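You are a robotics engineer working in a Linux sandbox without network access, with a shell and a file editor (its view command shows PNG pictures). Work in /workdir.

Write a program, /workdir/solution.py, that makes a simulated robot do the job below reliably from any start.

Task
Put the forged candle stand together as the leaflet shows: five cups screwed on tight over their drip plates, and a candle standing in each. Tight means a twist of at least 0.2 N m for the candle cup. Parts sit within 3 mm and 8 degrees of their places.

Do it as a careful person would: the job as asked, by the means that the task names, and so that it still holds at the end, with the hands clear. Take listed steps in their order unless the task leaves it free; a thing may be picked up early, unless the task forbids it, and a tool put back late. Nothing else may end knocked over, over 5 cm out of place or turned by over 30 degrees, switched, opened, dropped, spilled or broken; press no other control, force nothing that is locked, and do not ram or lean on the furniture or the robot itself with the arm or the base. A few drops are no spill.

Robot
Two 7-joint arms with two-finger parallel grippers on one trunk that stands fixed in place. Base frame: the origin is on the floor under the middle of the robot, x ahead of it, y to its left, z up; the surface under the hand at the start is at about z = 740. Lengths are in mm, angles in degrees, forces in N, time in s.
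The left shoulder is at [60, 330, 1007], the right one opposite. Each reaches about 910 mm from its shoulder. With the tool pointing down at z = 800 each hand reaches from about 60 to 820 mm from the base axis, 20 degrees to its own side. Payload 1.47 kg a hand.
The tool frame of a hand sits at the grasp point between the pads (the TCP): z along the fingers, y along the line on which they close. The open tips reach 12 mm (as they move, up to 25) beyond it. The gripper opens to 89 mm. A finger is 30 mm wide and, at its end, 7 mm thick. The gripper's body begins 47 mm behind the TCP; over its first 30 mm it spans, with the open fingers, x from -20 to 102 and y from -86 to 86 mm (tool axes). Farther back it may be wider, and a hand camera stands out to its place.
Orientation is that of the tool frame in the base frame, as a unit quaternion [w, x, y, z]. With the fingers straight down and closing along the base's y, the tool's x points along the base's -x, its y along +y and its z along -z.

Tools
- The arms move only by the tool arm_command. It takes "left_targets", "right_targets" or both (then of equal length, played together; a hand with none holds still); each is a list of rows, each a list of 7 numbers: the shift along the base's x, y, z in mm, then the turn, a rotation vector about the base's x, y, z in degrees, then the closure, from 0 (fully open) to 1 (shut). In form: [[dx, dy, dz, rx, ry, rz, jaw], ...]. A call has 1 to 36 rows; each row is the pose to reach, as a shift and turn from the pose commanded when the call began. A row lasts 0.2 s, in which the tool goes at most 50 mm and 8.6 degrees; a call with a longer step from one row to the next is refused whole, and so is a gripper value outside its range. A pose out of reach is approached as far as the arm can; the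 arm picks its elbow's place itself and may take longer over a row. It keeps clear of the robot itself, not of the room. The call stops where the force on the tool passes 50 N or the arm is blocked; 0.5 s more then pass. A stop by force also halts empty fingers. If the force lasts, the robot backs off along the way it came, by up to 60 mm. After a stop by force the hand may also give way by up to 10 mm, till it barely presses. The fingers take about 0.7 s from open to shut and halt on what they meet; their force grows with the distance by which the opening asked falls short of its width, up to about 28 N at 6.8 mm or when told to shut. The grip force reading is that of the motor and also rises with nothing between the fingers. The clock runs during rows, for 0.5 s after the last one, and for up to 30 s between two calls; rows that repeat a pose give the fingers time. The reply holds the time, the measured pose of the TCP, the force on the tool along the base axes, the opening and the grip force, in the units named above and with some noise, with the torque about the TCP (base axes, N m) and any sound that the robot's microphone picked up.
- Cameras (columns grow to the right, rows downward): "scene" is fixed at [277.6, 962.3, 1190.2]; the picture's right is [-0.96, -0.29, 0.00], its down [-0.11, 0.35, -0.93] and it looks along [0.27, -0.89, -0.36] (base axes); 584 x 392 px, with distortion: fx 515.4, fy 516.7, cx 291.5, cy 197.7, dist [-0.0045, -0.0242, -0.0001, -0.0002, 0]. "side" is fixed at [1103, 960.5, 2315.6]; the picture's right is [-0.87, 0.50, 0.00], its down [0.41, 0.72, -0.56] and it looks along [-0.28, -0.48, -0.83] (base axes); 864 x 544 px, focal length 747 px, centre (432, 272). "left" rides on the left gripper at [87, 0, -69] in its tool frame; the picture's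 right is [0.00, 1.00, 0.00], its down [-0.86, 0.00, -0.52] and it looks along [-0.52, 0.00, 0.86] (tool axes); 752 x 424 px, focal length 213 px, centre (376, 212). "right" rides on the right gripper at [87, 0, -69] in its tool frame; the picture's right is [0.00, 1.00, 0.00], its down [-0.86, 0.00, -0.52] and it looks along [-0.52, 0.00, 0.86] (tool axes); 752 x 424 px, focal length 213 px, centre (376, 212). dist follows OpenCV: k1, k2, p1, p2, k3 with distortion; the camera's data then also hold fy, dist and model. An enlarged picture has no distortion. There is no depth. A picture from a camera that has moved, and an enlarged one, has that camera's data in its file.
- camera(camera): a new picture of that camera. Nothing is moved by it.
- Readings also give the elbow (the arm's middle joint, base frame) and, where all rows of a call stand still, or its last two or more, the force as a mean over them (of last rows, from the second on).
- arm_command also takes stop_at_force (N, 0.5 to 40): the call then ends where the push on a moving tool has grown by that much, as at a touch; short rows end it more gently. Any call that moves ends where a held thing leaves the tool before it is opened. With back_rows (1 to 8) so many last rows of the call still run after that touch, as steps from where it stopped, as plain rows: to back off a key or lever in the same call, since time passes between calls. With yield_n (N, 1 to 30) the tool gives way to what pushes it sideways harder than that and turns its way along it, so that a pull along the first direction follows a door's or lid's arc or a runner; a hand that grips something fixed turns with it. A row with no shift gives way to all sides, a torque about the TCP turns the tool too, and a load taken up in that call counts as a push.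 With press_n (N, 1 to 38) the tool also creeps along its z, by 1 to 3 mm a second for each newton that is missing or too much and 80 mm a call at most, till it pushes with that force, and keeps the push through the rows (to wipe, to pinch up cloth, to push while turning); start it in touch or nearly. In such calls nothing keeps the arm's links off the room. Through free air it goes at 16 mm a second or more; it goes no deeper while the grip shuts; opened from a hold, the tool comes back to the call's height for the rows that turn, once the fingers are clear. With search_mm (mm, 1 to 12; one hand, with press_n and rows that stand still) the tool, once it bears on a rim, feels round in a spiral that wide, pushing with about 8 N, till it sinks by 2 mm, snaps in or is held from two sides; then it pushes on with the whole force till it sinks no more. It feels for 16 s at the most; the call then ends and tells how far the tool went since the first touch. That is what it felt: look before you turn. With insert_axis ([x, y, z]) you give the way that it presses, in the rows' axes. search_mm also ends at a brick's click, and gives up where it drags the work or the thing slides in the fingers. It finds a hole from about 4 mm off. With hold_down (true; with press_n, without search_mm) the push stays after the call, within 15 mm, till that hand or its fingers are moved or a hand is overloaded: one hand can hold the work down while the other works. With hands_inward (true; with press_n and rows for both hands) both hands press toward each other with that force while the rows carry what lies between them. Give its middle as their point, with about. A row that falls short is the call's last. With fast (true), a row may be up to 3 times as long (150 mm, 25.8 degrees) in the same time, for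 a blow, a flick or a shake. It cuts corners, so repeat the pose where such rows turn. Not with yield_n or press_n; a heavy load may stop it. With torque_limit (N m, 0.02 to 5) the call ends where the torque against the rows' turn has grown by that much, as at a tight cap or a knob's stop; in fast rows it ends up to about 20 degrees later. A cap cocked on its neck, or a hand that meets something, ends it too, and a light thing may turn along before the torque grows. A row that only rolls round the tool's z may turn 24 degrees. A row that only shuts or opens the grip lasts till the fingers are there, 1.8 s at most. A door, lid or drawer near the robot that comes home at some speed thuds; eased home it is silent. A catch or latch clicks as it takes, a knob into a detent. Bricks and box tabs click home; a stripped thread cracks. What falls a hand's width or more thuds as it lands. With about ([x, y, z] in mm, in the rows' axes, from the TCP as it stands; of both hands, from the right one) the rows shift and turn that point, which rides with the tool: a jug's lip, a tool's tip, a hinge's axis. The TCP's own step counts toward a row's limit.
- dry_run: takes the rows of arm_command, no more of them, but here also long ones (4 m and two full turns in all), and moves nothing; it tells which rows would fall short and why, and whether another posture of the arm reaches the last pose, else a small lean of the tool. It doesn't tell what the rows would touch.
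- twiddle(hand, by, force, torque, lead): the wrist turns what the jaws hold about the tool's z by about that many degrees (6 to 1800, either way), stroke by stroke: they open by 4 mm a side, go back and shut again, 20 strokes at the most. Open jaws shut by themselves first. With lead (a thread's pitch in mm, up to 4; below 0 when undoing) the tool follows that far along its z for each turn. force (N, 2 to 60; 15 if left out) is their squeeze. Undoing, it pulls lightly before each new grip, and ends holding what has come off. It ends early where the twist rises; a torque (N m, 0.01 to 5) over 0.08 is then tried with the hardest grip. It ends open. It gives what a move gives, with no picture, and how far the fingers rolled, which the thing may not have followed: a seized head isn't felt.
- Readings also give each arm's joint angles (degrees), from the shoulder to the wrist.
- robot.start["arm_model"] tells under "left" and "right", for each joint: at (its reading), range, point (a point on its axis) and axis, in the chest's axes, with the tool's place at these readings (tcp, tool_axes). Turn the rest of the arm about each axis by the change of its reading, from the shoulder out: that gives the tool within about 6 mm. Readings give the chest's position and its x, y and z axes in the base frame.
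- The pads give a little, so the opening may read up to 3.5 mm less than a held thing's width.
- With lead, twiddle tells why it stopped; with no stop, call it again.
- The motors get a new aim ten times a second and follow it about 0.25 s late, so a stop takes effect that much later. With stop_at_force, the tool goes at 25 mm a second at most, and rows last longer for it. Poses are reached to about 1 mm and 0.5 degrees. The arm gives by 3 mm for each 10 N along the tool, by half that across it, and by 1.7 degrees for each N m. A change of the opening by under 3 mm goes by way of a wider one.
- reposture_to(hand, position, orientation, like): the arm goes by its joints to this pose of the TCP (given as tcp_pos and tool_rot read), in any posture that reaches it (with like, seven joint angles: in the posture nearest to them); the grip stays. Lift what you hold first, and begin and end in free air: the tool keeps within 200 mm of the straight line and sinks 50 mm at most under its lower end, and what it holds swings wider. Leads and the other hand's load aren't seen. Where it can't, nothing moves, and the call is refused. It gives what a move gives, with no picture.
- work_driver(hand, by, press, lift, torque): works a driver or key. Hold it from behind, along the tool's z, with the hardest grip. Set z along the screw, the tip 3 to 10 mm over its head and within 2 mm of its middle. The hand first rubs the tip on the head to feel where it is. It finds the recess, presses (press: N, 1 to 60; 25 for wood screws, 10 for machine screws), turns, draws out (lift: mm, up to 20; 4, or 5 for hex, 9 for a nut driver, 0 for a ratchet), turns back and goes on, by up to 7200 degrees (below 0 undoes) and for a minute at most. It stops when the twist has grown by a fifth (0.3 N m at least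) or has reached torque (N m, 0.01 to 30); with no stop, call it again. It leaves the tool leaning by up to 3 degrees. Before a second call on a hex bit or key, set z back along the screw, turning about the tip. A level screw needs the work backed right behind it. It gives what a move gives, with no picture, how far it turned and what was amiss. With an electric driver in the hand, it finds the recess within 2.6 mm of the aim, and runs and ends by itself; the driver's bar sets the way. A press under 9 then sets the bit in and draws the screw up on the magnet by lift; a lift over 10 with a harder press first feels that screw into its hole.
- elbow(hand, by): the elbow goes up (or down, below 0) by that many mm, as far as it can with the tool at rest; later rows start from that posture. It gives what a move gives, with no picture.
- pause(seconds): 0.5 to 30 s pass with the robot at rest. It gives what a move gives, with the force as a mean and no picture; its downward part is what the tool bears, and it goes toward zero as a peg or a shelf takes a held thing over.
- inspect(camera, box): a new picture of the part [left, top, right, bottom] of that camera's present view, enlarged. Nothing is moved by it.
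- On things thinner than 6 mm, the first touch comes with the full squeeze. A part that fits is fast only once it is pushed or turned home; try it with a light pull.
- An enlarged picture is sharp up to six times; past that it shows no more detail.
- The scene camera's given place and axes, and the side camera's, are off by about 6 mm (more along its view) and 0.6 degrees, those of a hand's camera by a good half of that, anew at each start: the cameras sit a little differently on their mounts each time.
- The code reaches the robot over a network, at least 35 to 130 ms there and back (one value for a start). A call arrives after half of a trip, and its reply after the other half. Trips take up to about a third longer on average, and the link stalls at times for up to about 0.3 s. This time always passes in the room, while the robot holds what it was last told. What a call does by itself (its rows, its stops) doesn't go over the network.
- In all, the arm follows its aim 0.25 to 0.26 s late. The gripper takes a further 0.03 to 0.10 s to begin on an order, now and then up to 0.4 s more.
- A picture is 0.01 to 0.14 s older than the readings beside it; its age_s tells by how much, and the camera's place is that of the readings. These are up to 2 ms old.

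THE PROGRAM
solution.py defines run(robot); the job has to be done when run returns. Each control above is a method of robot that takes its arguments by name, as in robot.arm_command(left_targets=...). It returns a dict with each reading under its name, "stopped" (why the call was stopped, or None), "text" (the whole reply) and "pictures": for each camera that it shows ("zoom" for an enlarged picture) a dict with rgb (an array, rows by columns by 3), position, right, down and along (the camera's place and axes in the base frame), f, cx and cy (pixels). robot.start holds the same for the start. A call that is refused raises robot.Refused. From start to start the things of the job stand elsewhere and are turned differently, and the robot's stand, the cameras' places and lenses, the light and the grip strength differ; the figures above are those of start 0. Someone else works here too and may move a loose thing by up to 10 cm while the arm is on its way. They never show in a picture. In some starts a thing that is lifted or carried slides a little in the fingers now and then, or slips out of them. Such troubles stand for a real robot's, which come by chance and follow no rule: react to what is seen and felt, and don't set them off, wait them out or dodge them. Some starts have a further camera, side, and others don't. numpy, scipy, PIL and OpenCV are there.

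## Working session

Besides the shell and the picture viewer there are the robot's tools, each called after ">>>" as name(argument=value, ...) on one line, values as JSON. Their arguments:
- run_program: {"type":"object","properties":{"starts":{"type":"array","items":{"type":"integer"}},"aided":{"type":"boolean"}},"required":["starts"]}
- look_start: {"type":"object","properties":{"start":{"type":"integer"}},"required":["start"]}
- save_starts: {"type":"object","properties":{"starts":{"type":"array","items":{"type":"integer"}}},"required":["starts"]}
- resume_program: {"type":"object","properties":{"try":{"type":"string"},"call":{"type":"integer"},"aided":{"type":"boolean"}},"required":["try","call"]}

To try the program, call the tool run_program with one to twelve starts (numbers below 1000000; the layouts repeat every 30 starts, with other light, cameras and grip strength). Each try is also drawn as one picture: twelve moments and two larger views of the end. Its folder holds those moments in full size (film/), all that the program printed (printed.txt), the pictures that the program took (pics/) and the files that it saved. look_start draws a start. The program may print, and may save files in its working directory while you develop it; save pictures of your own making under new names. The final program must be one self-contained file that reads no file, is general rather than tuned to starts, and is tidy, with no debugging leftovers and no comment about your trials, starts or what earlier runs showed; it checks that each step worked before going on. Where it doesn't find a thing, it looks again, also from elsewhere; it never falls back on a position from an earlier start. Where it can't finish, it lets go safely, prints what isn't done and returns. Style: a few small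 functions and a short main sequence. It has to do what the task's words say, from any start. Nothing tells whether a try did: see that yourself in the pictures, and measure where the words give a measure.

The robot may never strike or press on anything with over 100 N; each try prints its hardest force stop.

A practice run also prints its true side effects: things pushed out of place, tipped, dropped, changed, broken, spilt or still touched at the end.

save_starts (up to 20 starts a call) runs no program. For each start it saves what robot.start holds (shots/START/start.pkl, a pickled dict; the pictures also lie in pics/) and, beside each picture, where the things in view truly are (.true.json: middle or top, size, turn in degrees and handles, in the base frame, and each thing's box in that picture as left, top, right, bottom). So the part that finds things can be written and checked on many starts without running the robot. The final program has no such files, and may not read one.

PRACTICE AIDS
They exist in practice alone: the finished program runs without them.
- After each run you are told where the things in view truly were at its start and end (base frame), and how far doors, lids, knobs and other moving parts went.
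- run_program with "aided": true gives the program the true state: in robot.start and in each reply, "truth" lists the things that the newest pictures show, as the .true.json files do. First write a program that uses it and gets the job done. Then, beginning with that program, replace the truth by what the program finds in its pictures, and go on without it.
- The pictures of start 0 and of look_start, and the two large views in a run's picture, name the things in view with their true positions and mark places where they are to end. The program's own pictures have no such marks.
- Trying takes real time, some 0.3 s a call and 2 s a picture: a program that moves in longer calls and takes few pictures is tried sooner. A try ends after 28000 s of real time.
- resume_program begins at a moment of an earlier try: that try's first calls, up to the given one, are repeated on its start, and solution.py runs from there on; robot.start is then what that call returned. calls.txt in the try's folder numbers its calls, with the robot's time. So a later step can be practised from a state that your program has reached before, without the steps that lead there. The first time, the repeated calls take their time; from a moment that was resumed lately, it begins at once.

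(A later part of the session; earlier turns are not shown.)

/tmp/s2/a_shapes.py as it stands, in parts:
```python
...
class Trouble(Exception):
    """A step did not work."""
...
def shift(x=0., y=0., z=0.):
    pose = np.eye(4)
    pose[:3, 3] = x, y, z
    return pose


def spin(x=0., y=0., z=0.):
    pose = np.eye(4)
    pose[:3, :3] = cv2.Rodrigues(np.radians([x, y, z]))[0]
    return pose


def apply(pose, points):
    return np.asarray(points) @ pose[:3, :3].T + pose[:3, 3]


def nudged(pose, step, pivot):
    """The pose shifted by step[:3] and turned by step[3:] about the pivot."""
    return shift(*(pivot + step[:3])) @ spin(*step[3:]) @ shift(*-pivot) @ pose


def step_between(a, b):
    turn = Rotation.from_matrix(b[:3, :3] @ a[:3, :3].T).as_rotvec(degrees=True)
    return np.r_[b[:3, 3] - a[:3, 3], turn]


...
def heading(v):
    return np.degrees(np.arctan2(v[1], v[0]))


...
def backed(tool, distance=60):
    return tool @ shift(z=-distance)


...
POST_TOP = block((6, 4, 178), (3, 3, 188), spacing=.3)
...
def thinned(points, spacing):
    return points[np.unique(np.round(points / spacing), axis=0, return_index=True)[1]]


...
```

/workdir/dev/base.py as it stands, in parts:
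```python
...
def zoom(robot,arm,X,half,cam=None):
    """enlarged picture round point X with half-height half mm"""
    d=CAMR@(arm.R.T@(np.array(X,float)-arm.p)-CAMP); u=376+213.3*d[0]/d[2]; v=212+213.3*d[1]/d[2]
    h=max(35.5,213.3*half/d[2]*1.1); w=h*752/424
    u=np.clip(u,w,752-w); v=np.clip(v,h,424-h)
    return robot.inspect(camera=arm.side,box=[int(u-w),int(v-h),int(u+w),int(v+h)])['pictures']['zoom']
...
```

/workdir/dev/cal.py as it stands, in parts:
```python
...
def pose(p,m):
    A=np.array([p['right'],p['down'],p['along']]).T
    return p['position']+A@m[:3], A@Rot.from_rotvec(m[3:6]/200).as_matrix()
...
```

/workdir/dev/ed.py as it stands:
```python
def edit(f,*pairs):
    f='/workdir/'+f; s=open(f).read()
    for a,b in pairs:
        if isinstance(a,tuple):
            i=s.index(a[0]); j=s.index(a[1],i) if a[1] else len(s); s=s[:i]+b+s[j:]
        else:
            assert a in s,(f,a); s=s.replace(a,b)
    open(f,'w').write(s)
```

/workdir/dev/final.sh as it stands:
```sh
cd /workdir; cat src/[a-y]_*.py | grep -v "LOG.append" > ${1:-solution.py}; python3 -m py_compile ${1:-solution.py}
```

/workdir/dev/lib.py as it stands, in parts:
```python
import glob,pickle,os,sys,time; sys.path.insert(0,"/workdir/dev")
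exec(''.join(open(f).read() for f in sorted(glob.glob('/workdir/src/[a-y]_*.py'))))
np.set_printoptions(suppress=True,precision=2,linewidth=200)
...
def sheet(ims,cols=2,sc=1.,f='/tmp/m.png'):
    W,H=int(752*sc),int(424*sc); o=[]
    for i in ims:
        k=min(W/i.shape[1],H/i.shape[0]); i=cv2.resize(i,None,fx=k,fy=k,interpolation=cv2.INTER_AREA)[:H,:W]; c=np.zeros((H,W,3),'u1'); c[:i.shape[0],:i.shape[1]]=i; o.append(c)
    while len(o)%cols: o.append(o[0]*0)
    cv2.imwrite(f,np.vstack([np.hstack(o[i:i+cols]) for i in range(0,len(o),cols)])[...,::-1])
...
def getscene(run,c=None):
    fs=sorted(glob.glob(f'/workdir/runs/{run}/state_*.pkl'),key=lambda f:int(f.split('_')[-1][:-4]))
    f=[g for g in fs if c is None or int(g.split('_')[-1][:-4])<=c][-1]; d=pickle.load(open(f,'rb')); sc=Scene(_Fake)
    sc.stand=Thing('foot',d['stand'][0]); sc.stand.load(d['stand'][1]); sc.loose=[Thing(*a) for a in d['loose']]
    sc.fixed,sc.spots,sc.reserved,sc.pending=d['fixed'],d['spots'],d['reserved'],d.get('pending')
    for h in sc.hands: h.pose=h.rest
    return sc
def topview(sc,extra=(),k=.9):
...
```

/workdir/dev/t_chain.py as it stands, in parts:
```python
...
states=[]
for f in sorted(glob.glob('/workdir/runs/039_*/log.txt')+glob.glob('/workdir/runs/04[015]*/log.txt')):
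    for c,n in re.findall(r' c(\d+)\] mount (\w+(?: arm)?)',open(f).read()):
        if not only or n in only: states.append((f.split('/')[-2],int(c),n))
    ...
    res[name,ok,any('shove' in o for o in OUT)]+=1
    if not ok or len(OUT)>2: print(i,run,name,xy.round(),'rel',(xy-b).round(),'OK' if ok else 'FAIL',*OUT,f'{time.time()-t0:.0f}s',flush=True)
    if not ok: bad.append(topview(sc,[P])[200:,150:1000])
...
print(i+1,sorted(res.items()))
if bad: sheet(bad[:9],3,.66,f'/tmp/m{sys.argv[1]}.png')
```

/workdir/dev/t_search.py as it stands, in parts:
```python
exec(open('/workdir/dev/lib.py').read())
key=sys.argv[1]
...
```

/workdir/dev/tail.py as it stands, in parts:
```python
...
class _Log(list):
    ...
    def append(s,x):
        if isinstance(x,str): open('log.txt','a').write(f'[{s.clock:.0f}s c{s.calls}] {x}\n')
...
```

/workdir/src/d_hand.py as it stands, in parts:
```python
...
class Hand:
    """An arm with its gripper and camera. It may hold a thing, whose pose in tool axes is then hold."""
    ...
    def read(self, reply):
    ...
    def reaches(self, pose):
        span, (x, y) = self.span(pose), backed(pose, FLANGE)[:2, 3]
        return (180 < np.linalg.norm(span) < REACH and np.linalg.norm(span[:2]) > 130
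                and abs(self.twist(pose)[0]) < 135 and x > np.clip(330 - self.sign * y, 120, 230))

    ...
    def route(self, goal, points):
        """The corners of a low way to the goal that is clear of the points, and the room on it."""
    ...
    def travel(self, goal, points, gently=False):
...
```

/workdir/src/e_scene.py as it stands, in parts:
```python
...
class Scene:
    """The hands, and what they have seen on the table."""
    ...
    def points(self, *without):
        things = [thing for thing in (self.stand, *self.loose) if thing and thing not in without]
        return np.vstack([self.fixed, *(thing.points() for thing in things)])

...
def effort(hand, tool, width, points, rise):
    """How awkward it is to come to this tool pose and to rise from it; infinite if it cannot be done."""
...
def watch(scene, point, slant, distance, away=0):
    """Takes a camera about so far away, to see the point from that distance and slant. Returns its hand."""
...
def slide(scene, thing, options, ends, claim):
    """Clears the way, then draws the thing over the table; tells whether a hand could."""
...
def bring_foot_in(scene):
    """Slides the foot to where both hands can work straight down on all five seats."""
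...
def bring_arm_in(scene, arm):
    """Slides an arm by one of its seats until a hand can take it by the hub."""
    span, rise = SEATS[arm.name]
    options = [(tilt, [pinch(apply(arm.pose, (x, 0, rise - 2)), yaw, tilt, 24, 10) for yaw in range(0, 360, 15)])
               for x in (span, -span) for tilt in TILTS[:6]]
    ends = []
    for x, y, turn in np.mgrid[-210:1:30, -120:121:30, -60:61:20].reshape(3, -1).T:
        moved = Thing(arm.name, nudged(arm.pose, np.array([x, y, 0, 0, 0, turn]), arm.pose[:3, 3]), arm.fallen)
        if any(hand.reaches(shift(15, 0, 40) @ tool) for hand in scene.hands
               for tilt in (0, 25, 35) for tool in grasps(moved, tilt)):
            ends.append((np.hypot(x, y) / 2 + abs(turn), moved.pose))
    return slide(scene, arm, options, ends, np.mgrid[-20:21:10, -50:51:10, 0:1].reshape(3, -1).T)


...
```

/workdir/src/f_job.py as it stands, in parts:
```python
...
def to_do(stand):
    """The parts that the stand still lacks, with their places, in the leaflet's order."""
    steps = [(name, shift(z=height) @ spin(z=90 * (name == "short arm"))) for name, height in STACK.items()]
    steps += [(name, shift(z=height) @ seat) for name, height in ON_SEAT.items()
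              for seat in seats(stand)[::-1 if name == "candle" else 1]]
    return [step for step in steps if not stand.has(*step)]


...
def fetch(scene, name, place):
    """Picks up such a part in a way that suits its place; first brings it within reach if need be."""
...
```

```bash
cd /workdir; cat > dev/t_arm.py <<'E'
"""kinematic fetch chains with real slide planning: seed N amount [run-substring] """
exec(open('/workdir/dev/lib.py').read().replace("/workdir/src/",os.environ.get('SRC','/workdir/src/')) if (os:=__import__('os')) else 0)
import re
rng=np.random.default_rng(int(sys.argv[1])); N=int(sys.argv[2]); amount=float(sys.argv[3]); sub=sys.argv[4:] 
only=os.environ.get('NAMES','long arm,short arm').split(',')
states={}
for f in sorted(glob.glob('/workdir/runs/039_*/log.txt')+glob.glob('/workdir/runs/04[015]*/log.txt')):
    run=f.split('/')[-2]
    for c,n in re.findall(r' c(\d+)\] mount (\w+(?: arm)?)',open(f).read()):
        if n in only and (not sub or any(s in run for s in sub)): states.setdefault((int(run.split('start')[1])%30,n),(run,int(c),n))
states=[states[k] for k in sorted(states)]; print(len(states),'states')
def _tr(s,h,g):
    h.pose=h.rest; h.width=9
    if not h.held and h.route(g,s.points())[0]<-18: h.goal=g; OUT.append('NOROUTE'); raise Trouble('route')
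    h.pose=g
Scene.travel=_tr
def take(sc,h,t,hold):
    sc.travel(h,backed(t.pose@np.linalg.inv(hold))); h.pose=t.pose@np.linalg.inv(hold); h.held,h.hold=t,hold
def pick_up(sc,t,plan):
    take(sc,plan.hand,t,plan.hold); plan.hand.pose=plan.hand.rest; sc.loose.remove(t)
def let_go(h,d=0): h.held=None; h.pose=h.rest
def check_hold(h,v): return 0
def sight(*a): pass
Hand.look=lambda s,p=None:None
def _mv(s,*a,**k):
    if s.held and sys._getframe(1).f_code.co_name=='slide':
        new=a[-1]@s.hold; d=step_between(s.held.pose,new); OUT.append(f'slide({d[0]:.0f},{d[1]:.0f},{d[5]:.0f})'); s.held.pose=new
    return False
Hand.move=_mv
Hand.grip=lambda s,w:setattr(s,"width",w)
Scene.retire=lambda s,h:setattr(h,"pose",h.rest)
_pd=put_down
def put_down(sc,h,g): OUT.append('park:'+h.held.name); _pd(sc,h,g)
_ps=plan_shove
def plan_shove(sc,t,way):
    p=_ps(sc,t,way)
    if p: OUT.append('shove:'+t.name); MOVE.append((t,way))
    return p
res=Counter(); bad=[]; T0=time.time()
for i in range(N):
    run,c,name=states[i%len(states)]; sc=getscene(run,c); t=[t for t in sc.loose if t.name==name][0]
    tree=cKDTree(sc.points(t)[:,:2]); p0=t.pose; place=[s for s in to_do(sc.stand) if s[0]==name][0][1]
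    for _ in range(100):
        t.pose=nudged(p0,np.r_[apply(spin(z=rng.uniform(0,360)),(amount*rng.uniform(.3,1),0,0)),0,0,rng.uniform(-.25,.25)*amount],p0[:3,3]); P=t.points()
        if tree.query(P[:,:2])[0].min()>8 and P[:,0].max()<1095: break
    else: t.pose=p0; P=t.points()
    if os.environ.get('ONLY') and str(i) not in os.environ['ONLY'].split(','): continue
    xy=t.pose[:2,3].copy(); yaw=heading(t.pose[:,0]); t0=time.time(); OUT=[]; ok=False
    for setback in range(2):
        MOVE=[]; n=len(OUT)
        try: fetch(sc,name,place); ok=True; break
        except Trouble as e:
            if str(e)=='route':
                for h in sc.hands: h.mishaps+=[h.goal]
            else:
                for u,way in MOVE: u.pose=shift(*way)@u.pose
            for h in sc.hands: h.pose=h.rest
            if len(OUT)==n: OUT.append(str(e)); break
            OUT.append('|')
    res[name,ok,min(len(OUT),4)]+=1
    if not ok or len(OUT)>int(os.environ.get('SHOW',1)): print(i,run,name,xy.round(),round(yaw),'OK' if ok else 'FAIL',*OUT,f'{time.time()-t0:.0f}s',flush=True)
    if not ok: bad.append(topview(sc,[P]))
    if time.time()-T0>float(os.environ.get('T',400)): break
print(i+1,sorted(res.items()))
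if bad: sheet(bad[:6],2,1,f'/tmp/m{sys.argv[1]}.png')
E
(NAMES="long arm" SHOW=0 T=150 python3 dev/t_arm.py 1 8 4 start83 > /tmp/c1.txt 2>&1 & T=200 NAMES="long arm" python3 dev/t_arm.py 2 60 100 > /tmp/c2.txt 2>&1; wait); cat /tmp/c1.txt /tmp/c2.txt
```

```text
1 states
0 041_start83 long arm [869. -14.] -155 OK slide(-30,-30,-0) 2s
1 041_start83 long arm [875. -14.] -155 FAIL slide(-60,-0,-0) slide(0,0,0) slide(0,0,0) slide(0,0,0) slide(0,0,0) | slide(0,0,0) slide(0,0,0) slide(0,0,0) slide(0,0,0) slide(0,0,0) | 23s
2 041_start83 long arm [874. -16.] -154 FAIL slide(-60,0,-0) slide(0,-0,-0) slide(0,-0,-0) slide(0,-0,-0) slide(0,0,-0) | slide(0,0,-0) slide(0,0,-0) slide(0,0,-0) slide(0,0,-0) slide(0,0,-0) | 23s
3 041_start83 long arm [876. -13.] -154 FAIL slide(-60,0,-0) slide(0,0,0) slide(0,0,0) slide(0,0,0) slide(0,0,0) | slide(0,0,0) slide(0,0,0) slide(0,0,0) slide(0,0,0) slide(0,0,0) | 20s
4 041_start83 long arm [871. -11.] -155 FAIL slide(-60,0,-0) slide(-0,-0,-0) slide(0,-0,-0) slide(0,-0,-0) slide(0,-0,-0) | slide(0,-0,-0) slide(0,-0,-0) slide(0,-0,-0) slide(0,-0,-0) slide(0,0,-0) | 19s
5 041_start83 long arm [871. -13.] -155 FAIL slide(-60,-0,0) slide(-0,0,-0) slide(0,0,-0) slide(0,0,-0) slide(0,0,-0) | slide(0,0,-0) slide(0,0,-0) slide(0,0,-0) slide(0,0,-0) slide(0,0,-0) | 17s
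6 041_start83 long arm [873. -12.] -154 FAIL slide(-60,-0,-0) slide(0,0,0) slide(0,0,0) slide(0,0,0) slide(0,0,0) | slide(0,0,0) slide(0,0,0) slide(0,0,0) slide(0,0,0) slide(0,0,0) | 16s
7 041_start83 long arm [872. -11.] -153 FAIL slide(-60,0,-0) slide(0,-0,-0) slide(0,-0,-0) slide(0,0,-0) slide(0,0,-0) | slide(0,0,-0) slide(0,0,-0) slide(0,0,-0) slide(0,0,-0) slide(0,0,-0) | 17s
8 [(('long arm', False, 4), 7), (('long arm', True, 1), 1)]
30 states
60 [(('long arm', True, 0), 27), (('long arm', True, 1), 33)]
```

```bash
cd /workdir; python3 - <<'E'
import sys; sys.path.insert(0,'dev')
from ed import edit
edit('src/e_scene.py',
('''    ends = []
    for x, y, turn in np.mgrid[-210:1:30, -120:121:30, -60:61:20].reshape(3, -1).T:''',
'''    ends, points = [], thinned(np.r_[scene.fixed, scene.stand.points()], 10)
    for x, y, turn in np.mgrid[-210:0:30, -120:121:30, -60:61:20].reshape(3, -1).T:'''),
('''        if any(hand.reaches(shift(15, 0, 40) @ tool) for hand in scene.hands
               for tilt in (0, 25, 35) for tool in grasps(moved, tilt)):''',
'''        if any(effort(hand, shift(15) @ tool, arm.kind.width + 18, points, 40) < np.inf
               for tilt in (0, 25, 35) for tool in grasps(moved, tilt) for hand in scene.hands):'''))
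E
(NAMES="long arm" SHOW=0 T=100 python3 dev/t_arm.py 1 8 4 start83 > /tmp/c1.txt 2>&1; NAMES="long arm" SHOW=1 T=150 python3 dev/t_arm.py 3 30 100 start83 >> /tmp/c1.txt 2>&1 ) & (T=250 python3 dev/t_arm.py 2 240 6 > /tmp/c2.txt 2>&1); wait; cat /tmp/c1.txt /tmp/c2.txt
```

```text
1 states
0 041_start83 long arm [869. -14.] -155 OK slide(-60,0,-0) slide(-30,0,0) 7s
1 041_start83 long arm [875. -14.] -155 OK slide(-60,-0,-0) slide(-30,0,0) 7s
2 041_start83 long arm [874. -16.] -154 OK slide(-60,0,-0) slide(-30,-0,-0) 7s
3 041_start83 long arm [876. -13.] -154 OK slide(-60,0,-0) slide(-30,0,0) 7s
4 041_start83 long arm [871. -11.] -155 OK slide(-60,0,-0) slide(-30,-0,-0) 7s
5 041_start83 long arm [871. -13.] -155 OK slide(-60,-0,0) slide(-30,0,-0) 7s
6 041_start83 long arm [873. -12.] -154 OK slide(-60,-0,-0) slide(-30,0,0) 7s
7 041_start83 long arm [872. -11.] -153 OK slide(-60,0,-0) slide(-30,-0,-0) 7s
8 [(('long arm', True, 2), 8)]
1 states
6 041_start83 long arm [856. -61.] -179 OK slide(-30,0,0) slide(-30,0,0) 8s
15 041_start83 long arm [907. -60.] -155 OK slide(-90,30,0) slide(-30,0,-0) 8s
20 041_start83 long arm [898. -47.] -131 FAIL no hand can take the long arm 3s
23 041_start83 long arm [854.  48.] -137 OK slide(-60,-30,0) slide(-30,-30,-20) 7s
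24 041_start83 long arm [950. -31.] -169 OK slide(-120,0,-0) slide(-30,-30,-0) 7s
30 [(('long arm', False, 1), 1), (('long arm', True, 0), 7), (('long arm', True, 1), 18), (('long arm', True, 2), 4)]
60 states
46 041_start83 long arm [870. -14.] -156 OK slide(-60,0,0) slide(-30,0,0) 7s
106 041_start83 long arm [875. -19.] -153 OK slide(-60,0,-0) slide(-30,0,0) 7s
166 041_start83 long arm [871. -11.] -154 OK slide(-60,-0,0) slide(-30,0,-0) 8s
227 [(('long arm', True, 0), 62), (('long arm', True, 1), 49), (('long arm', True, 2), 3), (('short arm', True, 0), 94), (('short arm', True, 1), 19)]
```

```bash
cd /workdir; (NAMES="sleeve,collar,spindle,cup" T=330 python3 dev/t_arm.py 4 720 100 > /tmp/c1.txt 2>&1 ) & (T=330 SHOW=2 python3 dev/t_arm.py 5 600 100 > /tmp/c2.txt 2>&1); wait; cat /tmp/c1.txt /tmp/c2.txt
```

```text
120 states
327 039_start51 spindle [910.  99.] 24 FAIL no hand can take the spindle 1s
328 041_start82 collar [935. 280.] 3 FAIL no hand can take the collar 1s
423 041_start75 spindle [915.  96.] 7 FAIL no hand can take the spindle 1s
448 041_start82 collar [949. 150.] -22 FAIL no hand can take the collar 1s
482 040_start60 sleeve [958. 253.] -6 FAIL no hand can take the sleeve 1s
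543 041_start75 spindle [920.  82.] 3 FAIL no hand can take the spindle 1s
568 041_start82 collar [949. 199.] 15 FAIL no hand can take the collar 1s
663 041_start75 spindle [983. 118.] 20 FAIL no hand can take the spindle 1s
688 041_start82 collar [996. 177.] -21 FAIL no hand can take the collar 1s
719 045_start89 spindle [936. 350.] 21 FAIL no hand can take the spindle 1s
720 [(('collar', False, 1), 4), (('collar', True, 0), 176), (('cup', True, 0), 180), (('sleeve', False, 1), 1), (('sleeve', True, 0), 179), (('spindle', False, 1), 5), (('spindle', True, 0), 175)]
60 states
94 041_start77 long arm [993. 242.] -107 FAIL no hand can take the long arm 3s
124 040_start62 long arm [984. 182.] -135 FAIL no hand can take the long arm 3s
168 041_start84 long arm [975.  64.] -78 FAIL no hand can take the long arm 3s
244 040_start62 long arm [962. 178.] -131 FAIL no hand can take the long arm 3s
269 039_start44 short arm [992. 312.] 79 FAIL no hand can take the short arm 3s
292 041_start86 long arm [1018.  302.] -61 FAIL no hand can take the long arm 2s
315 [(('long arm', False, 1), 5), (('long arm', True, 0), 79), (('long arm', True, 1), 68), (('long arm', True, 2), 6), (('short arm', False, 1), 1), (('short arm', True, 0), 135), (('short arm', True, 1), 21)]
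```

View /tmp/m3.png

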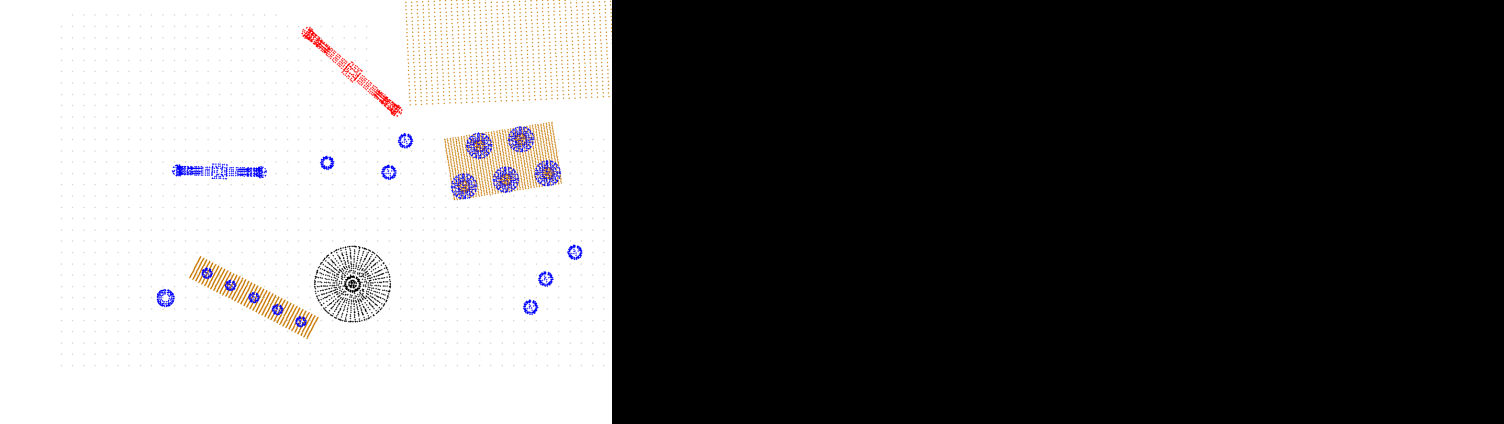

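```bash
cd /workdir; python3 - <<'E'
s=open('dev/t_arm.py').read()
head=s[:s.index('res=Counter()')]
head=head.replace("re.findall(r' c(\\d+)\\] mount (\\w+(?: arm)?)',open(f).read())","re.findall(r' c(\\d+)\\] bring_(foot)_in',open(f).read())").replace("only=os.environ.get('NAMES','long arm,short arm').split(',')","only=['foot']")
open('dev/t_foot.py','w').write(head+'''
def look_down_post(sc): watch(sc,apply(sc.stand.pose,POST_TOP[:,:3]).mean(0),0,135); [setattr(h,'pose',h.rest) for h in sc.hands]
res=Counter(); bad=[]; T0=time.time()
for i in range(N):
    run,c,name=states[(i+int(os.environ.get('FROM',0)))%len(states)]; sc=getscene(run,c); t=sc.stand
    tree=cKDTree(sc.points(t)[:,:2]); p0=t.pose
    for _ in range(100):
        t.pose=nudged(p0,np.r_[apply(spin(z=rng.uniform(0,360)),(amount*rng.uniform(.3,1),0,0)),0,0,rng.uniform(-.25,.25)*amount],p0[:3,3]); P=t.points()
        if tree.query(t.pose[:2,3])[0]>86: break
    else: t.pose=p0; P=t.points()
    if os.environ.get('ONLY') and str(i) not in os.environ['ONLY'].split(','): continue
    xy=t.pose[:2,3].copy(); yaw=heading(t.pose[:,0]); t0=time.time(); OUT=[]; ok=False
    for setback in range(3):
        n=len(OUT)
        try: look_down_post(sc); bring_foot_in(sc); ok=True; break
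        except Trouble as e:
            for h in sc.hands: h.mishaps+=[h.goal]; h.pose=h.rest
            OUT.append(str(e)+' |')
    res[name,ok,len(OUT)]+=1
    if not ok or len(OUT)>int(os.environ.get('SHOW',6)): print(i,run,name,xy.round(),round(yaw),'OK' if ok else 'FAIL',*OUT,f'{time.time()-t0:.0f}s',flush=True)
    if not ok: bad.append(topview(sc,[P]))
    if time.time()-T0>float(os.environ.get('T',400)): break
print(i+1,sorted(res.items()))
if bad: sheet(bad[:6],2,1,f'/tmp/m{sys.argv[1]}.png')
''')
E
(NAMES="sleeve,collar,spindle,plate,candle" T=120 python3 dev/t_arm.py 6 300 6 > /tmp/c1.txt 2>&1; T=280 python3 dev/t_foot.py 8 60 6 >> /tmp/c1.txt 2>&1 ) & (T=400 python3 dev/t_foot.py 7 120 100 > /tmp/c2.txt 2>&1); wait; cat /tmp/c1.txt /tmp/c2.txt
```

```text
150 states
300 [(('candle', True, 0), 60), (('collar', True, 0), 60), (('plate', True, 0), 60), (('sleeve', True, 0), 60), (('spindle', True, 0), 60)]
30 states
47 [(('foot', True, 1), 11), (('foot', True, 2), 11), (('foot', True, 3), 14), (('foot', True, 4), 9), (('foot', True, 5), 2)]
30 states
64 [(('foot', True, 1), 15), (('foot', True, 2), 11), (('foot', True, 3), 20), (('foot', True, 4), 13), (('foot', True, 5), 3), (('foot', True, 6), 2)]
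```

```bash
cd /workdir; sh dev/final.sh; awk 'length>120' solution.py; grep -n "LOG\|_tb\|\.force\|\.score\|open(" solution.py; diff solution.py dev/keep/final_b.py; cp solution.py dev/keep/final_c.py; rm -rf dev/keep/src_c; cp -r src dev/keep/src_c
```

```text
1241,1242c1241,1242
<     ends, points = [], thinned(np.r_[scene.fixed, scene.stand.points()], 10)
<     for x, y, turn in np.mgrid[-210:0:30, -120:121:30, -60:61:20].reshape(3, -1).T:
---
>     ends = []
>     for x, y, turn in np.mgrid[-210:1:30, -120:121:30, -60:61:20].reshape(3, -1).T:
1244,1245c1244,1245
<         if any(effort(hand, shift(15) @ tool, arm.kind.width + 18, points, 40) < np.inf
<                for tilt in (0, 25, 35) for tool in grasps(moved, tilt) for hand in scene.hands):
---
>         if any(hand.reaches(shift(15, 0, 40) @ tool) for hand in scene.hands
>                for tilt in (0, 25, 35) for tool in grasps(moved, tilt)):
```

>>> run_program(starts=[143,117,118,119,120,121,122,123,124])

```text
start 143: the program ran to its end; ended at 1304 s after 531 calls; force stops 0; side effects: none; picture: runs/053_start143/film.png
truly, at the start (base frame, mm): candle stand foot middle [510.0, -155.0, 840.0], turned -12.0 degrees; twisted sleeve middle [759.0, 232.0, 771.0], turned 68.0 degrees; long scrolled arm middle [873.0, -12.0, 768.0], turned -154.0 degrees; brass collar middle [418.0, 349.0, 753.0], turned 135.0 degrees; short scrolled arm middle [687.0, 235.0, 765.0], turned 89.0 degrees; bright spindle middle [705.0, 7.0, 763.0], turned -116.0 degrees; drip plate middle [655.0, -283.0, 760.0], turned -81.0 degrees; candle middle [470.0, 261.0, 791.0], turned -117.0 degrees; drip plate middle [669.0, -372.0, 760.0], turned -81.0 degrees; candle middle [444.0, 211.0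, 791.0], turned -117.0 degrees; drip plate middle [683.0, -461.0, 760.0], turned -81.0 degrees; candle middle [419.0, 161.0, 791.0], turned -117.0 degrees; drip plate middle [741.0, -316.0, 760.0], turned -81.0 degrees; candle middle [393.0, 112.0, 791.0], turned -117.0 degrees; drip plate middle [755.0, -404.0, 760.0], turned -81.0 degrees; candle middle [367.0, 62.0, 791.0], turned -117.0 degrees
truly, at the end (base frame, mm): candle stand foot middle [442.0, -47.0, 840.0], turned -11.0 degrees; twisted sleeve middle [443.0, -48.0, 795.0], turned 38.0 degrees; long scrolled arm middle [442.0, -48.0, 854.0], turned 169.0 degrees; brass collar middle [442.0, -48.0, 855.0], turned 92.0 degrees; short scrolled arm middle [442.0, -48.0, 893.0], turned 79.0 degrees; bright spindle middle [442.0, -48.0, 907.0], turned -131.0 degrees; drip plate middle [442.0, -48.0, 934.0], turned -56.0 degrees; candle middle [443.0, -47.0, 990.0], turned -146.0 degrees; drip plate middle [426.0, -134.0, 912.0], turned -57.0 degrees; candle middle [460.0, 38.0, 968.0], turned -129.0 degrees; drip plate middle [321.0, -23.0, 876.0], turned -32.0 degrees; candle middle [426.0, -134.0, 968.0], turned -144.0 degrees; drip plate middle [459.0, 38.0, 912.0], turned 3.0 degrees; candle middle [565.0, -72.0, 932.0], turned 156.0 degrees; drip plate middle [565.0, -73.0, 876.0], turned -101.0 degrees; candle middle [320.0, -23.0, 932.0], turned 124.0 degrees
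Trouble: the cup left the fingers
Trouble: stopped in row 2 (right hand): the held thing left the tool; the commanded pose is now the measured one
The candle stand is together.

start 117: the program ran to its end; ended at 1481 s after 584 calls; force stops 0; side effects: none; picture: runs/053_start117/film.png
truly, at the start (base frame, mm): candle stand foot middle [708.0, 38.0, 840.0], turned -74.0 degrees; twisted sleeve middle [569.0, 86.0, 771.0], turned 173.0 degrees; long scrolled arm middle [770.0, 357.0, 768.0], turned -86.0 degrees; brass collar middle [858.0, 190.0, 753.0], turned -56.0 degrees; short scrolled arm middle [585.0, 278.0, 765.0], turned -119.0 degrees; bright spindle middle [635.0, 501.0, 763.0], turned -75.0 degrees; drip plate middle [675.0, -144.0, 760.0], turned -95.0 degrees; candle middle [433.0, 325.0, 791.0], turned -89.0 degrees; drip plate middle [668.0, -234.0, 760.0], turned -95.0 degrees; candle middle [434.0, 269.0, 791.0], turned -89.0 degrees; drip plate middle [660.0, -324.0, 760.0], turned -95.0 degrees; candle middle [434.0, 213.0, 791.0], turned -89.0 degrees; drip plate middle [751.0, -196.0, 760.0], turned -95.0 degrees; candle middle [435.0, 157.0, 791.0], turned -89.0 degrees; drip plate middle [744.0, -285.0, 760.0], turned -95.0 degrees; candle middle [435.0, 101.0, 791.0], turned -89.0 degrees
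truly, at the end (base frame, mm): candle stand foot middle [398.0, -59.0, 840.0], turned -73.0 degrees; twisted sleeve middle [398.0, -59.0, 795.0], turned 166.0 degrees; long scrolled arm middle [398.0, -59.0, 854.0], turned -73.0 degrees; brass collar middle [397.0, -59.0, 855.0], turned -86.0 degrees; short scrolled arm middle [398.0, -59.0, 893.0], turned -164.0 degrees; bright spindle middle [398.0, -59.0, 907.0], turned -134.0 degrees; drip plate middle [398.0, -59.0, 934.0], turned -79.0 degrees; candle middle [398.0, -59.0, 990.0], turned -134.0 degrees; drip plate middle [482.0, -35.0, 912.0], turned -78.0 degrees; candle middle [483.0, -35.0, 968.0], turned -88.0 degrees; drip plate middle [314.0, -83.0, 912.0], turned -43.0 degrees; candle middle [314.0, -84.0, 968.0], turned -104.0 degrees; drip plate middle [434.0, -178.0, 876.0], turned -154.0 degrees; candle middle [434.0, -179.0, 932.0], turned -102.0 degrees; drip plate middle [362.0, 61.0, 876.0], turned -63.0 degrees; candle middle [363.0, 61.0, 932.0], turned -163.0 degrees
Trouble: the cup does not get tight
The candle stand is together.

start 118: the program ran to its end; ended at 1221 s after 463 calls; force stops 0; side effects: none; picture: runs/053_start118/film.png
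truly, at the start (base frame, mm): candle stand foot middle [616.0, -55.0, 840.0], turned 177.0 degrees; twisted sleeve middle [552.0, 107.0, 771.0], turned 87.0 degrees; long scrolled arm middle [838.0, 258.0, 768.0], turned -79.0 degrees; brass collar middle [544.0, 370.0, 753.0], turned 172.0 degrees; short scrolled arm middle [693.0, 435.0, 765.0], turned -125.0 degrees; bright spindle middle [737.0, 64.0, 763.0], turned 68.0 degrees; drip plate middle [673.0, -243.0, 760.0], turned -89.0 degrees; candle middle [424.0, 302.0, 791.0], turned -94.0 degrees; drip plate middle [674.0, -333.0, 760.0], turned -89.0 degrees; candle middle [421.0, 246.0, 791.0], turned -94.0 degrees; drip plate middle [675.0, -423.0, 760.0], turned -89.0 degrees; candle middle [417.0, 190.0, 791.0], turned -94.0 degrees; drip plate middle [753.0, -287.0, 760.0], turned -89.0 degrees; candle middle [414.0, 134.0, 791.0], turned -94.0 degrees; drip plate middle [755.0, -377.0, 760.0], turned -89.0 degrees; candle middle [410.0, 78.0, 791.0], turned -94.0 degrees
truly, at the end (base frame, mm): candle stand foot middle [381.0, -80.0, 840.0], turned 177.0 degrees; twisted sleeve middle [382.0, -80.0, 795.0], turned 95.0 degrees; long scrolled arm middle [381.0, -81.0, 854.0], turned -2.0 degrees; brass collar middle [381.0, -81.0, 855.0], turned 127.0 degrees; short scrolled arm middle [381.0, -81.0, 893.0], turned 86.0 degrees; bright spindle middle [382.0, -81.0, 907.0], turned 42.0 degrees; drip plate middle [381.0, -80.0, 934.0], turned -63.0 degrees; candle middle [382.0, -81.0, 990.0], turned -142.0 degrees; drip plate middle [387.0, 7.0, 912.0], turned -34.0 degrees; candle middle [387.0, 7.0, 968.0], turned -82.0 degrees; drip plate middle [375.0, -168.0, 912.0], turned -34.0 degrees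; candle middle [376.0, -168.0, 968.0], turned -97.0 degrees; drip plate middle [506.0, -86.0, 876.0], turned -63.0 degrees; candle middle [507.0, -86.0, 932.0], turned -82.0 degrees; drip plate middle [256.0, -76.0, 876.0], turned -49.0 degrees; candle middle [257.0, -76.0, 932.0], turned -112.0 degrees
The candle stand is together.

start 119: the program ran to its end; ended at 1212 s after 465 calls; force stops 0; side effects: none; picture: runs/053_start119/film.png
truly, at the start (base frame, mm): candle stand foot middle [722.0, -5.0, 840.0], turned -171.0 degrees; twisted sleeve middle [515.0, 392.0, 771.0], turned -68.0 degrees; long scrolled arm middle [762.0, 368.0, 768.0], turned -97.0 degrees; brass collar middle [580.0, 103.0, 753.0], turned -66.0 degrees; short scrolled arm middle [686.0, 327.0, 765.0], turned -82.0 degrees; bright spindle middle [872.0, 388.0, 763.0], turned 36.0 degrees; drip plate middle [643.0, -157.0, 760.0], turned -79.0 degrees; candle middle [607.0, 492.0, 791.0], turned -91.0 degrees; drip plate middle [659.0, -245.0, 760.0], turned -79.0 degrees; candle middle [606.0, 436.0, 791.0], turned -91.0 degrees; drip plate middle [676.0, -333.0, 760.0], turned -79.0 degrees; candle middle [605.0, 380.0, 791.0], turned -91.0 degrees; drip plate middle [730.0, -186.0, 760.0], turned -79.0 degrees; candle middle [603.0, 324.0, 791.0], turned -91.0 degrees; drip plate middle [746.0, -274.0, 760.0], turned -79.0 degrees; candle middle [602.0, 268.0, 791.0], turned -91.0 degrees
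truly, at the end (base frame, mm): candle stand foot middle [439.0, -20.0, 840.0], turned -172.0 degrees; twisted sleeve middle [439.0, -21.0, 795.0], turned -118.0 degrees; long scrolled arm middle [439.0, -20.0, 854.0], turned -172.0 degrees; brass collar middle [440.0, -21.0, 855.0], turned -85.0 degrees; short scrolled arm middle [439.0, -20.0, 893.0], turned 98.0 degrees; bright spindle middle [439.0, -20.0, 907.0], turned 1.0 degrees; drip plate middle [439.0, -20.0, 934.0], turned -52.0 degrees; candle middle [440.0, -20.0, 990.0], turned -142.0 degrees; drip plate middle [427.0, 67.0, 912.0], turned -37.0 degrees; candle middle [427.0, 67.0, 968.0], turned -172.0 degrees; drip plate middle [316.0, -37.0, 876.0], turned -26.0 degrees; candle middle [451.0, -107.0, 968.0], turned 173.0 degrees; drip plate middle [452.0, -107.0, 912.0], turned -56.0 degrees; candle middle [564.0, -3.0, 932.0], turned -173.0 degrees; drip plate middle [564.0, -3.0, 876.0], turned -87.0 degrees; candle middle [316.0, -38.0, 932.0], turned -97.0 degrees
The candle stand is together.

start 120: the program ran to its end; ended at 1225 s after 474 calls; force stops 0; side effects: none; picture: runs/053_start120/film.png
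truly, at the start (base frame, mm): candle stand foot middle [687.0, 2.0, 840.0], turned -68.0 degrees; twisted sleeve middle [898.0, 204.0, 771.0], turned 28.0 degrees; long scrolled arm middle [771.0, 278.0, 768.0], turned -87.0 degrees; brass collar middle [511.0, 71.0, 753.0], turned -136.0 degrees; short scrolled arm middle [679.0, 440.0, 765.0], turned 91.0 degrees; bright spindle middle [688.0, 252.0, 763.0], turned 15.0 degrees; drip plate middle [585.0, -196.0, 760.0], turned -60.0 degrees; candle middle [521.0, 377.0, 791.0], turned -88.0 degrees; drip plate middle [631.0, -274.0, 760.0], turned -60.0 degrees; candle middle [523.0, 321.0, 791.0], turned -88.0 degrees; drip plate middle [676.0, -351.0, 760.0], turned -60.0 degrees; candle middle [525.0, 265.0, 791.0], turned -88.0 degrees; drip plate middle [677.0, -195.0, 760.0], turned -60.0 degrees; candle middle [527.0, 209.0, 791.0], turned -88.0 degrees; drip plate middle [722.0, -272.0, 760.0], turned -60.0 degrees; candle middle [529.0, 153.0, 791.0], turned -88.0 degrees
truly, at the end (base frame, mm): candle stand foot middle [380.0, -121.0, 840.0], turned -38.0 degrees; twisted sleeve middle [380.0, -121.0, 795.0], turned -7.0 degrees; long scrolled arm middle [380.0, -121.0, 854.0], turned -38.0 degrees; brass collar middle [379.0, -121.0, 855.0], turned 128.0 degrees; short scrolled arm middle [380.0, -121.0, 893.0], turned -129.0 degrees; bright spindle middle [380.0, -121.0, 907.0], turned -37.0 degrees; drip plate middle [380.0, -121.0, 934.0], turned -37.0 degrees; candle middle [381.0, -121.0, 990.0], turned -141.0 degrees; drip plate middle [326.0, -190.0, 912.0], turned -36.0 degrees; candle middle [435.0, -52.0, 968.0], turned -82.0 degrees; drip plate middle [478.0, -199.0, 876.0], turned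 -54.0 degrees; candle middle [325.0, -190.0, 968.0], turned -113.0 degrees; drip plate middle [434.0, -53.0, 912.0], turned -40.0 degrees; candle middle [479.0, -199.0, 932.0], turned -126.0 degrees; drip plate middle [282.0, -44.0, 876.0], turned -98.0 degrees; candle middle [282.0, -43.0, 932.0], turned -82.0 degrees
The candle stand is together.

start 121: the program ran to its end; ended at 1485 s after 533 calls; force stops 0; side effects: none; picture: runs/053_start121/film.png
truly, at the start (base frame, mm): candle stand foot middle [791.0, 110.0, 840.0], turned -178.0 degrees; twisted sleeve middle [498.0, 43.0, 771.0], turned -47.0 degrees; long scrolled arm middle [937.0, 344.0, 768.0], turned -43.0 degrees; brass collar middle [604.0, 325.0, 753.0], turned 87.0 degrees; short scrolled arm middle [740.0, 350.0, 765.0], turned -91.0 degrees; bright spindle middle [639.0, 199.0, 763.0], turned 106.0 degrees; drip plate middle [700.0, -189.0, 760.0], turned -92.0 degrees; candle middle [402.0, 385.0, 791.0], turned -65.0 degrees; drip plate middle [697.0, -279.0, 760.0], turned -92.0 degrees; candle middle [426.0, 335.0, 791.0], turned -65.0 degrees; drip plate middle [694.0, -369.0, 760.0], turned -92.0 degrees; candle middle [450.0, 284.0, 791.0], turned -65.0 degrees; drip plate middle [778.0, -236.0, 760.0], turned -92.0 degrees; candle middle [473.0, 233.0, 791.0], turned -65.0 degrees; drip plate middle [776.0, -326.0, 760.0], turned -92.0 degrees; candle middle [497.0, 182.0, 791.0], turned -65.0 degrees
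truly, at the end (base frame, mm): candle stand foot middle [460.0, -1.0, 840.0], turned -178.0 degrees; twisted sleeve middle [460.0, -1.0, 795.0], turned -86.0 degrees; long scrolled arm middle [460.0, -1.0, 854.0], turned 2.0 degrees; brass collar middle [460.0, -1.0, 855.0], turned 53.0 degrees; short scrolled arm middle [460.0, -1.0, 893.0], turned 92.0 degrees; bright spindle middle [460.0, -1.0, 907.0], turned 79.0 degrees; drip plate middle [460.0, -1.0, 934.0], turned -75.0 degrees; candle middle [460.0, -1.0, 990.0], turned -123.0 degrees; drip plate middle [457.0, 86.0, 912.0], turned -28.0 degrees; candle middle [457.0, 87.0, 968.0], turned -63.0 degrees; drip plate middle [336.0, -5.0, 876.0], turned -43.0 degrees; candle middle [463.0, -89.0, 968.0], turned -78.0 degrees; drip plate middle [463.0, -88.0, 912.0], turned -179.0 degrees; candle middle [585.0, 4.0, 932.0], turned -63.0 degrees; drip plate middle [585.0, 4.0, 876.0], turned 16.0 degrees; candle middle [335.0, -4.0, 932.0], turned -47.0 degrees
Trouble: the cup left the fingers
The candle stand is together.

start 122: the program ran to its end; ended at 1201 s after 455 calls; force stops 0; side effects: none; picture: runs/053_start122/film.png
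truly, at the start (base frame, mm): candle stand foot middle [652.0, 157.0, 840.0], turned 94.0 degrees; twisted sleeve middle [674.0, 590.0, 771.0], turned -167.0 degrees; long scrolled arm middle [902.0, 215.0, 768.0], turned -152.0 degrees; brass collar middle [611.0, 312.0, 753.0], turned -21.0 degrees; short scrolled arm middle [687.0, 453.0, 765.0], turned -92.0 degrees; bright spindle middle [487.0, 239.0, 763.0], turned -80.0 degrees; drip plate middle [721.0, -32.0, 760.0], turned -108.0 degrees; candle middle [497.0, 575.0, 791.0], turned -83.0 degrees; drip plate middle [692.0, -118.0, 760.0], turned -108.0 degrees; candle middle [504.0, 520.0, 791.0], turned -83.0 degrees; drip plate middle [664.0, -203.0, 760.0], turned -108.0 degrees; candle middle [510.0, 464.0, 791.0], turned -83.0 degrees; drip plate middle [783.0, -100.0, 760.0], turned -108.0 degrees; candle middle [517.0, 408.0, 791.0], turned -83.0 degrees; drip plate middle [754.0, -185.0, 760.0], turned -108.0 degrees; candle middle [523.0, 353.0, 791.0], turned -83.0 degrees
truly, at the end (base frame, mm): candle stand foot middle [382.0, 59.0, 840.0], turned 94.0 degrees; twisted sleeve middle [383.0, 60.0, 795.0], turned 82.0 degrees; long scrolled arm middle [382.0, 59.0, 854.0], turned 94.0 degrees; brass collar middle [383.0, 59.0, 855.0], turned -61.0 degrees; short scrolled arm middle [382.0, 59.0, 893.0], turned -175.0 degrees; bright spindle middle [382.0, 59.0, 907.0], turned -105.0 degrees; drip plate middle [382.0, 58.0, 934.0], turned -120.0 degrees; candle middle [382.0, 59.0, 990.0], turned -154.0 degrees; drip plate middle [469.0, 65.0, 912.0], turned -90.0 degrees; candle middle [469.0, 65.0, 968.0], turned -169.0 degrees; drip plate middle [295.0, 52.0, 912.0], turned -73.0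 degrees; candle middle [294.0, 52.0, 968.0], turned 161.0 degrees; drip plate middle [372.0, 183.0, 876.0], turned -89.0 degrees; candle middle [391.0, -66.0, 932.0], turned 161.0 degrees; drip plate middle [392.0, -65.0, 876.0], turned -86.0 degrees; candle middle [372.0, 183.0, 932.0], turned -67.0 degrees
The candle stand is together.

start 123: the program ran to its end; ended at 1237 s after 485 calls; force stops 0; side effects: none; picture: runs/053_start123/film.png
truly, at the start (base frame, mm): candle stand foot middle [687.0, 111.0, 840.0], turned 35.0 degrees; twisted sleeve middle [599.0, 603.0, 771.0], turned 129.0 degrees; long scrolled arm middle [886.0, 373.0, 768.0], turned -17.0 degrees; brass collar middle [537.0, 508.0, 753.0], turned -111.0 degrees; short scrolled arm middle [899.0, 193.0, 765.0], turned -62.0 degrees; bright spindle middle [700.0, 306.0, 763.0], turned -2.0 degrees; drip plate middle [700.0, -51.0, 760.0], turned -108.0 degrees; candle middle [398.0, 447.0, 791.0], turned -83.0 degrees; drip plate middle [671.0, -136.0, 760.0], turned -108.0 degrees; candle middle [405.0, 391.0, 791.0], turned -83.0 degrees; drip plate middle [643.0, -221.0, 760.0], turned -108.0 degrees; candle middle [412.0, 336.0, 791.0], turned -83.0 degrees; drip plate middle [762.0, -119.0, 760.0], turned -108.0 degrees; candle middle [419.0, 280.0, 791.0], turned -83.0 degrees; drip plate middle [733.0, -204.0, 760.0], turned -108.0 degrees; candle middle [426.0, 224.0, 791.0], turned -83.0 degrees
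truly, at the end (base frame, mm): candle stand foot middle [400.0, -61.0, 840.0], turned 34.0 degrees; twisted sleeve middle [400.0, -61.0, 795.0], turned 34.0 degrees; long scrolled arm middle [401.0, -61.0, 854.0], turned 35.0 degrees; brass collar middle [401.0, -61.0, 855.0], turned 168.0 degrees; short scrolled arm middle [400.0, -61.0, 893.0], turned -56.0 degrees; bright spindle middle [400.0, -61.0, 907.0], turned -57.0 degrees; drip plate middle [352.0, 11.0, 912.0], turned -56.0 degrees; candle middle [400.0, -61.0, 990.0], turned -155.0 degrees; drip plate middle [400.0, -61.0, 934.0], turned -89.0 degrees; candle middle [352.0, 12.0, 968.0], turned 177.0 degrees; drip plate middle [449.0, -134.0, 912.0], turned -150.0 degrees; candle middle [449.0, -134.0, 968.0], turned -94.0 degrees; drip plate middle [503.0, 10.0, 876.0], turned -89.0 degrees; candle middle [504.0, 10.0, 932.0], turned -79.0 degrees; drip plate middle [299.0, -133.0, 876.0], turned -60.0 degrees; candle middle [299.0, -133.0, 932.0], turned -108.0 degrees
The candle stand is together.

start 124: the program ran to its end; ended at 1214 s after 453 calls; force stops 0; side effects: none; picture: runs/053_start124/film.png
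truly, at the start (base frame, mm): candle stand foot middle [653.0, 112.0, 840.0], turned -164.0 degrees; twisted sleeve middle [646.0, 412.0, 771.0], turned 76.0 degrees; long scrolled arm middle [765.0, 380.0, 768.0], turned -89.0 degrees; brass collar middle [395.0, 363.0, 753.0], turned -76.0 degrees; short scrolled arm middle [706.0, 438.0, 765.0], turned -89.0 degrees; bright spindle middle [821.0, 253.0, 763.0], turned -65.0 degrees; drip plate middle [687.0, -80.0, 760.0], turned -100.0 degrees; candle middle [545.0, 507.0, 791.0], turned -91.0 degrees; drip plate middle [671.0, -169.0, 760.0], turned -100.0 degrees; candle middle [544.0, 451.0, 791.0], turned -91.0 degrees; drip plate middle [655.0, -257.0, 760.0], turned -100.0 degrees; candle middle [543.0, 395.0, 791.0], turned -91.0 degrees; drip plate middle [758.0, -139.0, 760.0], turned -100.0 degrees; candle middle [542.0, 339.0, 791.0], turned -91.0 degrees; drip plate middle [741.0, -228.0, 760.0], turned -100.0 degrees; candle middle [541.0, 283.0, 791.0], turned -91.0 degrees
truly, at the end (base frame, mm): candle stand foot middle [419.0, -20.0, 840.0], turned -164.0 degrees; twisted sleeve middle [419.0, -21.0, 795.0], turned 14.0 degrees; long scrolled arm middle [419.0, -20.0, 854.0], turned -164.0 degrees; brass collar middle [418.0, -20.0, 855.0], turned -131.0 degrees; short scrolled arm middle [419.0, -21.0, 893.0], turned 106.0 degrees; bright spindle middle [419.0, -21.0, 907.0], turned -108.0 degrees; drip plate middle [419.0, -21.0, 934.0], turned -69.0 degrees; candle middle [420.0, -21.0, 990.0], turned -150.0 degrees; drip plate middle [395.0, 63.0, 912.0], turned -54.0 degrees; candle middle [395.0, 64.0, 968.0], turned 180.0 degrees; drip plate middle [442.0, -105.0, 912.0], turned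 -39.0 degrees; candle middle [442.0, -106.0, 968.0], turned 180.0 degrees; drip plate middle [540.0, 13.0, 876.0], turned -106.0 degrees; candle middle [539.0, 13.0, 932.0], turned -165.0 degrees; drip plate middle [299.0, -54.0, 876.0], turned -89.0 degrees; candle middle [299.0, -54.0, 932.0], turned -106.0 degrees
The candle stand is together.
```

```bash
cd /workdir; python3 - <<'E'
for s in (117,118,121):
    L=[l.split() for l in open(f'runs/053_start{s}/calls.txt')]
    print(s,' '.join(f"{l[0]}:{float(l[1])-float(L[i-1][1]):.0f}s" for i,l in enumerate(L) if l[3]=='twiddle'))
E
grep -h "twiddle" runs/04[0-9]*/log.txt | sed 's/^\[[^]]*\] //; s/[-0-9.]\+/N/g' | sort | uniq -c | sort -rn | cut -c1-330 | head; grep -h "twiddle" runs/045_start87/log.txt | cut -c1-260
```

```text
117 296:70s 297:20s 315:63s 316:23s 334:70s 352:61s 353:22s 387:20s 388:2s 389:2s 390:2s 391:2s 484:61s 485:23s
118 267:62s 268:20s 288:63s 289:22s 309:62s 310:20s 328:62s 329:22s 363:61s 364:22s
121 294:62s 295:65s 296:49s 314:62s 315:22s 333:60s 334:34s 409:64s 410:70s 431:62s 432:22s
    195 twiddle  | fingers rolled: N | strokes: N | stopped: the twist at the wrist rose to the torque asked for z N
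    177 twiddle  | fingers rolled: N | strokes: N z N
      1 twiddle  | fingers rolled: N | strokes: N | stopped: it turns too hard, or the strokes slip, at about N N m z N
[755s c318] twiddle  | fingers rolled: 1090.0 | strokes: 7 z 969.9
[776s c319] twiddle  | fingers rolled: 17.0 | strokes: 2 | stopped: the twist at the wrist rose to the torque asked for z 970.1
[864s c337] twiddle  | fingers rolled: 1050.0 | strokes: 7 z 946.5
[908s c338] twiddle  | fingers rolled: 215.0 | strokes: 6 | stopped: the twist at the wrist rose to the torque asked for z 947.6
[998s c356] twiddle  | fingers rolled: 1110.0 | strokes: 7 z 949.0
[1039s c357] twiddle  | fingers rolled: 209.0 | strokes: 5 | stopped: the twist at the wrist rose to the torque asked for z 949.8
[1138s c375] twiddle  | fingers rolled: 1055.0 | strokes: 8 | stopped: the twist at the wrist rose to the torque asked for z 910.7
[1263s c409] twiddle  | fingers rolled: 1040.0 | strokes: 7 z 912.0
[1304s c410] twiddle  | fingers rolled: 183.0 | strokes: 5 | stopped: the twist at the wrist rose to the torque asked for z 912.6
```

```bash
cd /workdir; python3 - <<'E'
import re,glob,cv2,numpy as np
s=117; ims=[]
L=[l.split() for l in open(f'runs/053_start{s}/calls.txt')]
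Z=sorted(glob.glob(f'runs/053_start{s}/pics/*zoom.png'),key=lambda f:int(f.split('/')[-1].split('_')[0]))
z=[i for i in range(len(L)) if L[i][3]=='inspect']
print(' '.join(f"{l[0]}:{l[3][:3]}@{l[1]}" for l in L[356:400]))
for k,i in enumerate(z):
    if 358<i<492:
        im=cv2.resize((255*(cv2.imread(Z[k])/255.)**.7).astype('u1'),(376,212)); cv2.putText(im,f'{s} {i+1}',(5,20),0,.6,(0,255,0),2); ims.append(im)
while len(ims)%4: ims.append(ims[0]*0)
cv2.imwrite('/tmp/m.png',np.vstack([np.hstack(ims[i:i+4]) for i in range(0,len(ims),4)]))
E
```

```text
357:arm@995.0 358:ins@995.1 359:arm@998.8 360:arm@999.9 361:ins@1000.0 362:arm@1000.9 363:arm@1003.1 364:arm@1004.1 365:arm@1005.5 366:arm@1008.6 367:ins@1008.7 368:arm@1009.8 369:arm@1011.6 370:arm@1012.7 371:arm@1014.0 372:arm@1017.7 373:rep@1019.0 374:arm@1022.8 375:arm@1024.1 376:ins@1024.2 377:arm@1025.3 378:arm@1027.5 379:arm@1028.7 380:arm@1029.9 381:arm@1035.3 382:arm@1037.3 383:ins@1037.4 384:arm@1038.4 385:arm@1039.2 386:arm@1040.4 387:twi@1060.4 388:twi@1062.5 389:twi@1064.7 390:twi@1066.8 391:twi@1068.9 392:arm@1070.0 393:arm@1071.2 394:arm@1073.6 395:arm@1074.8 396:rep@1075.7 397:arm@1080.6 398:rep@1081.6 399:arm@1084.7 400:arm@1085.9
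```

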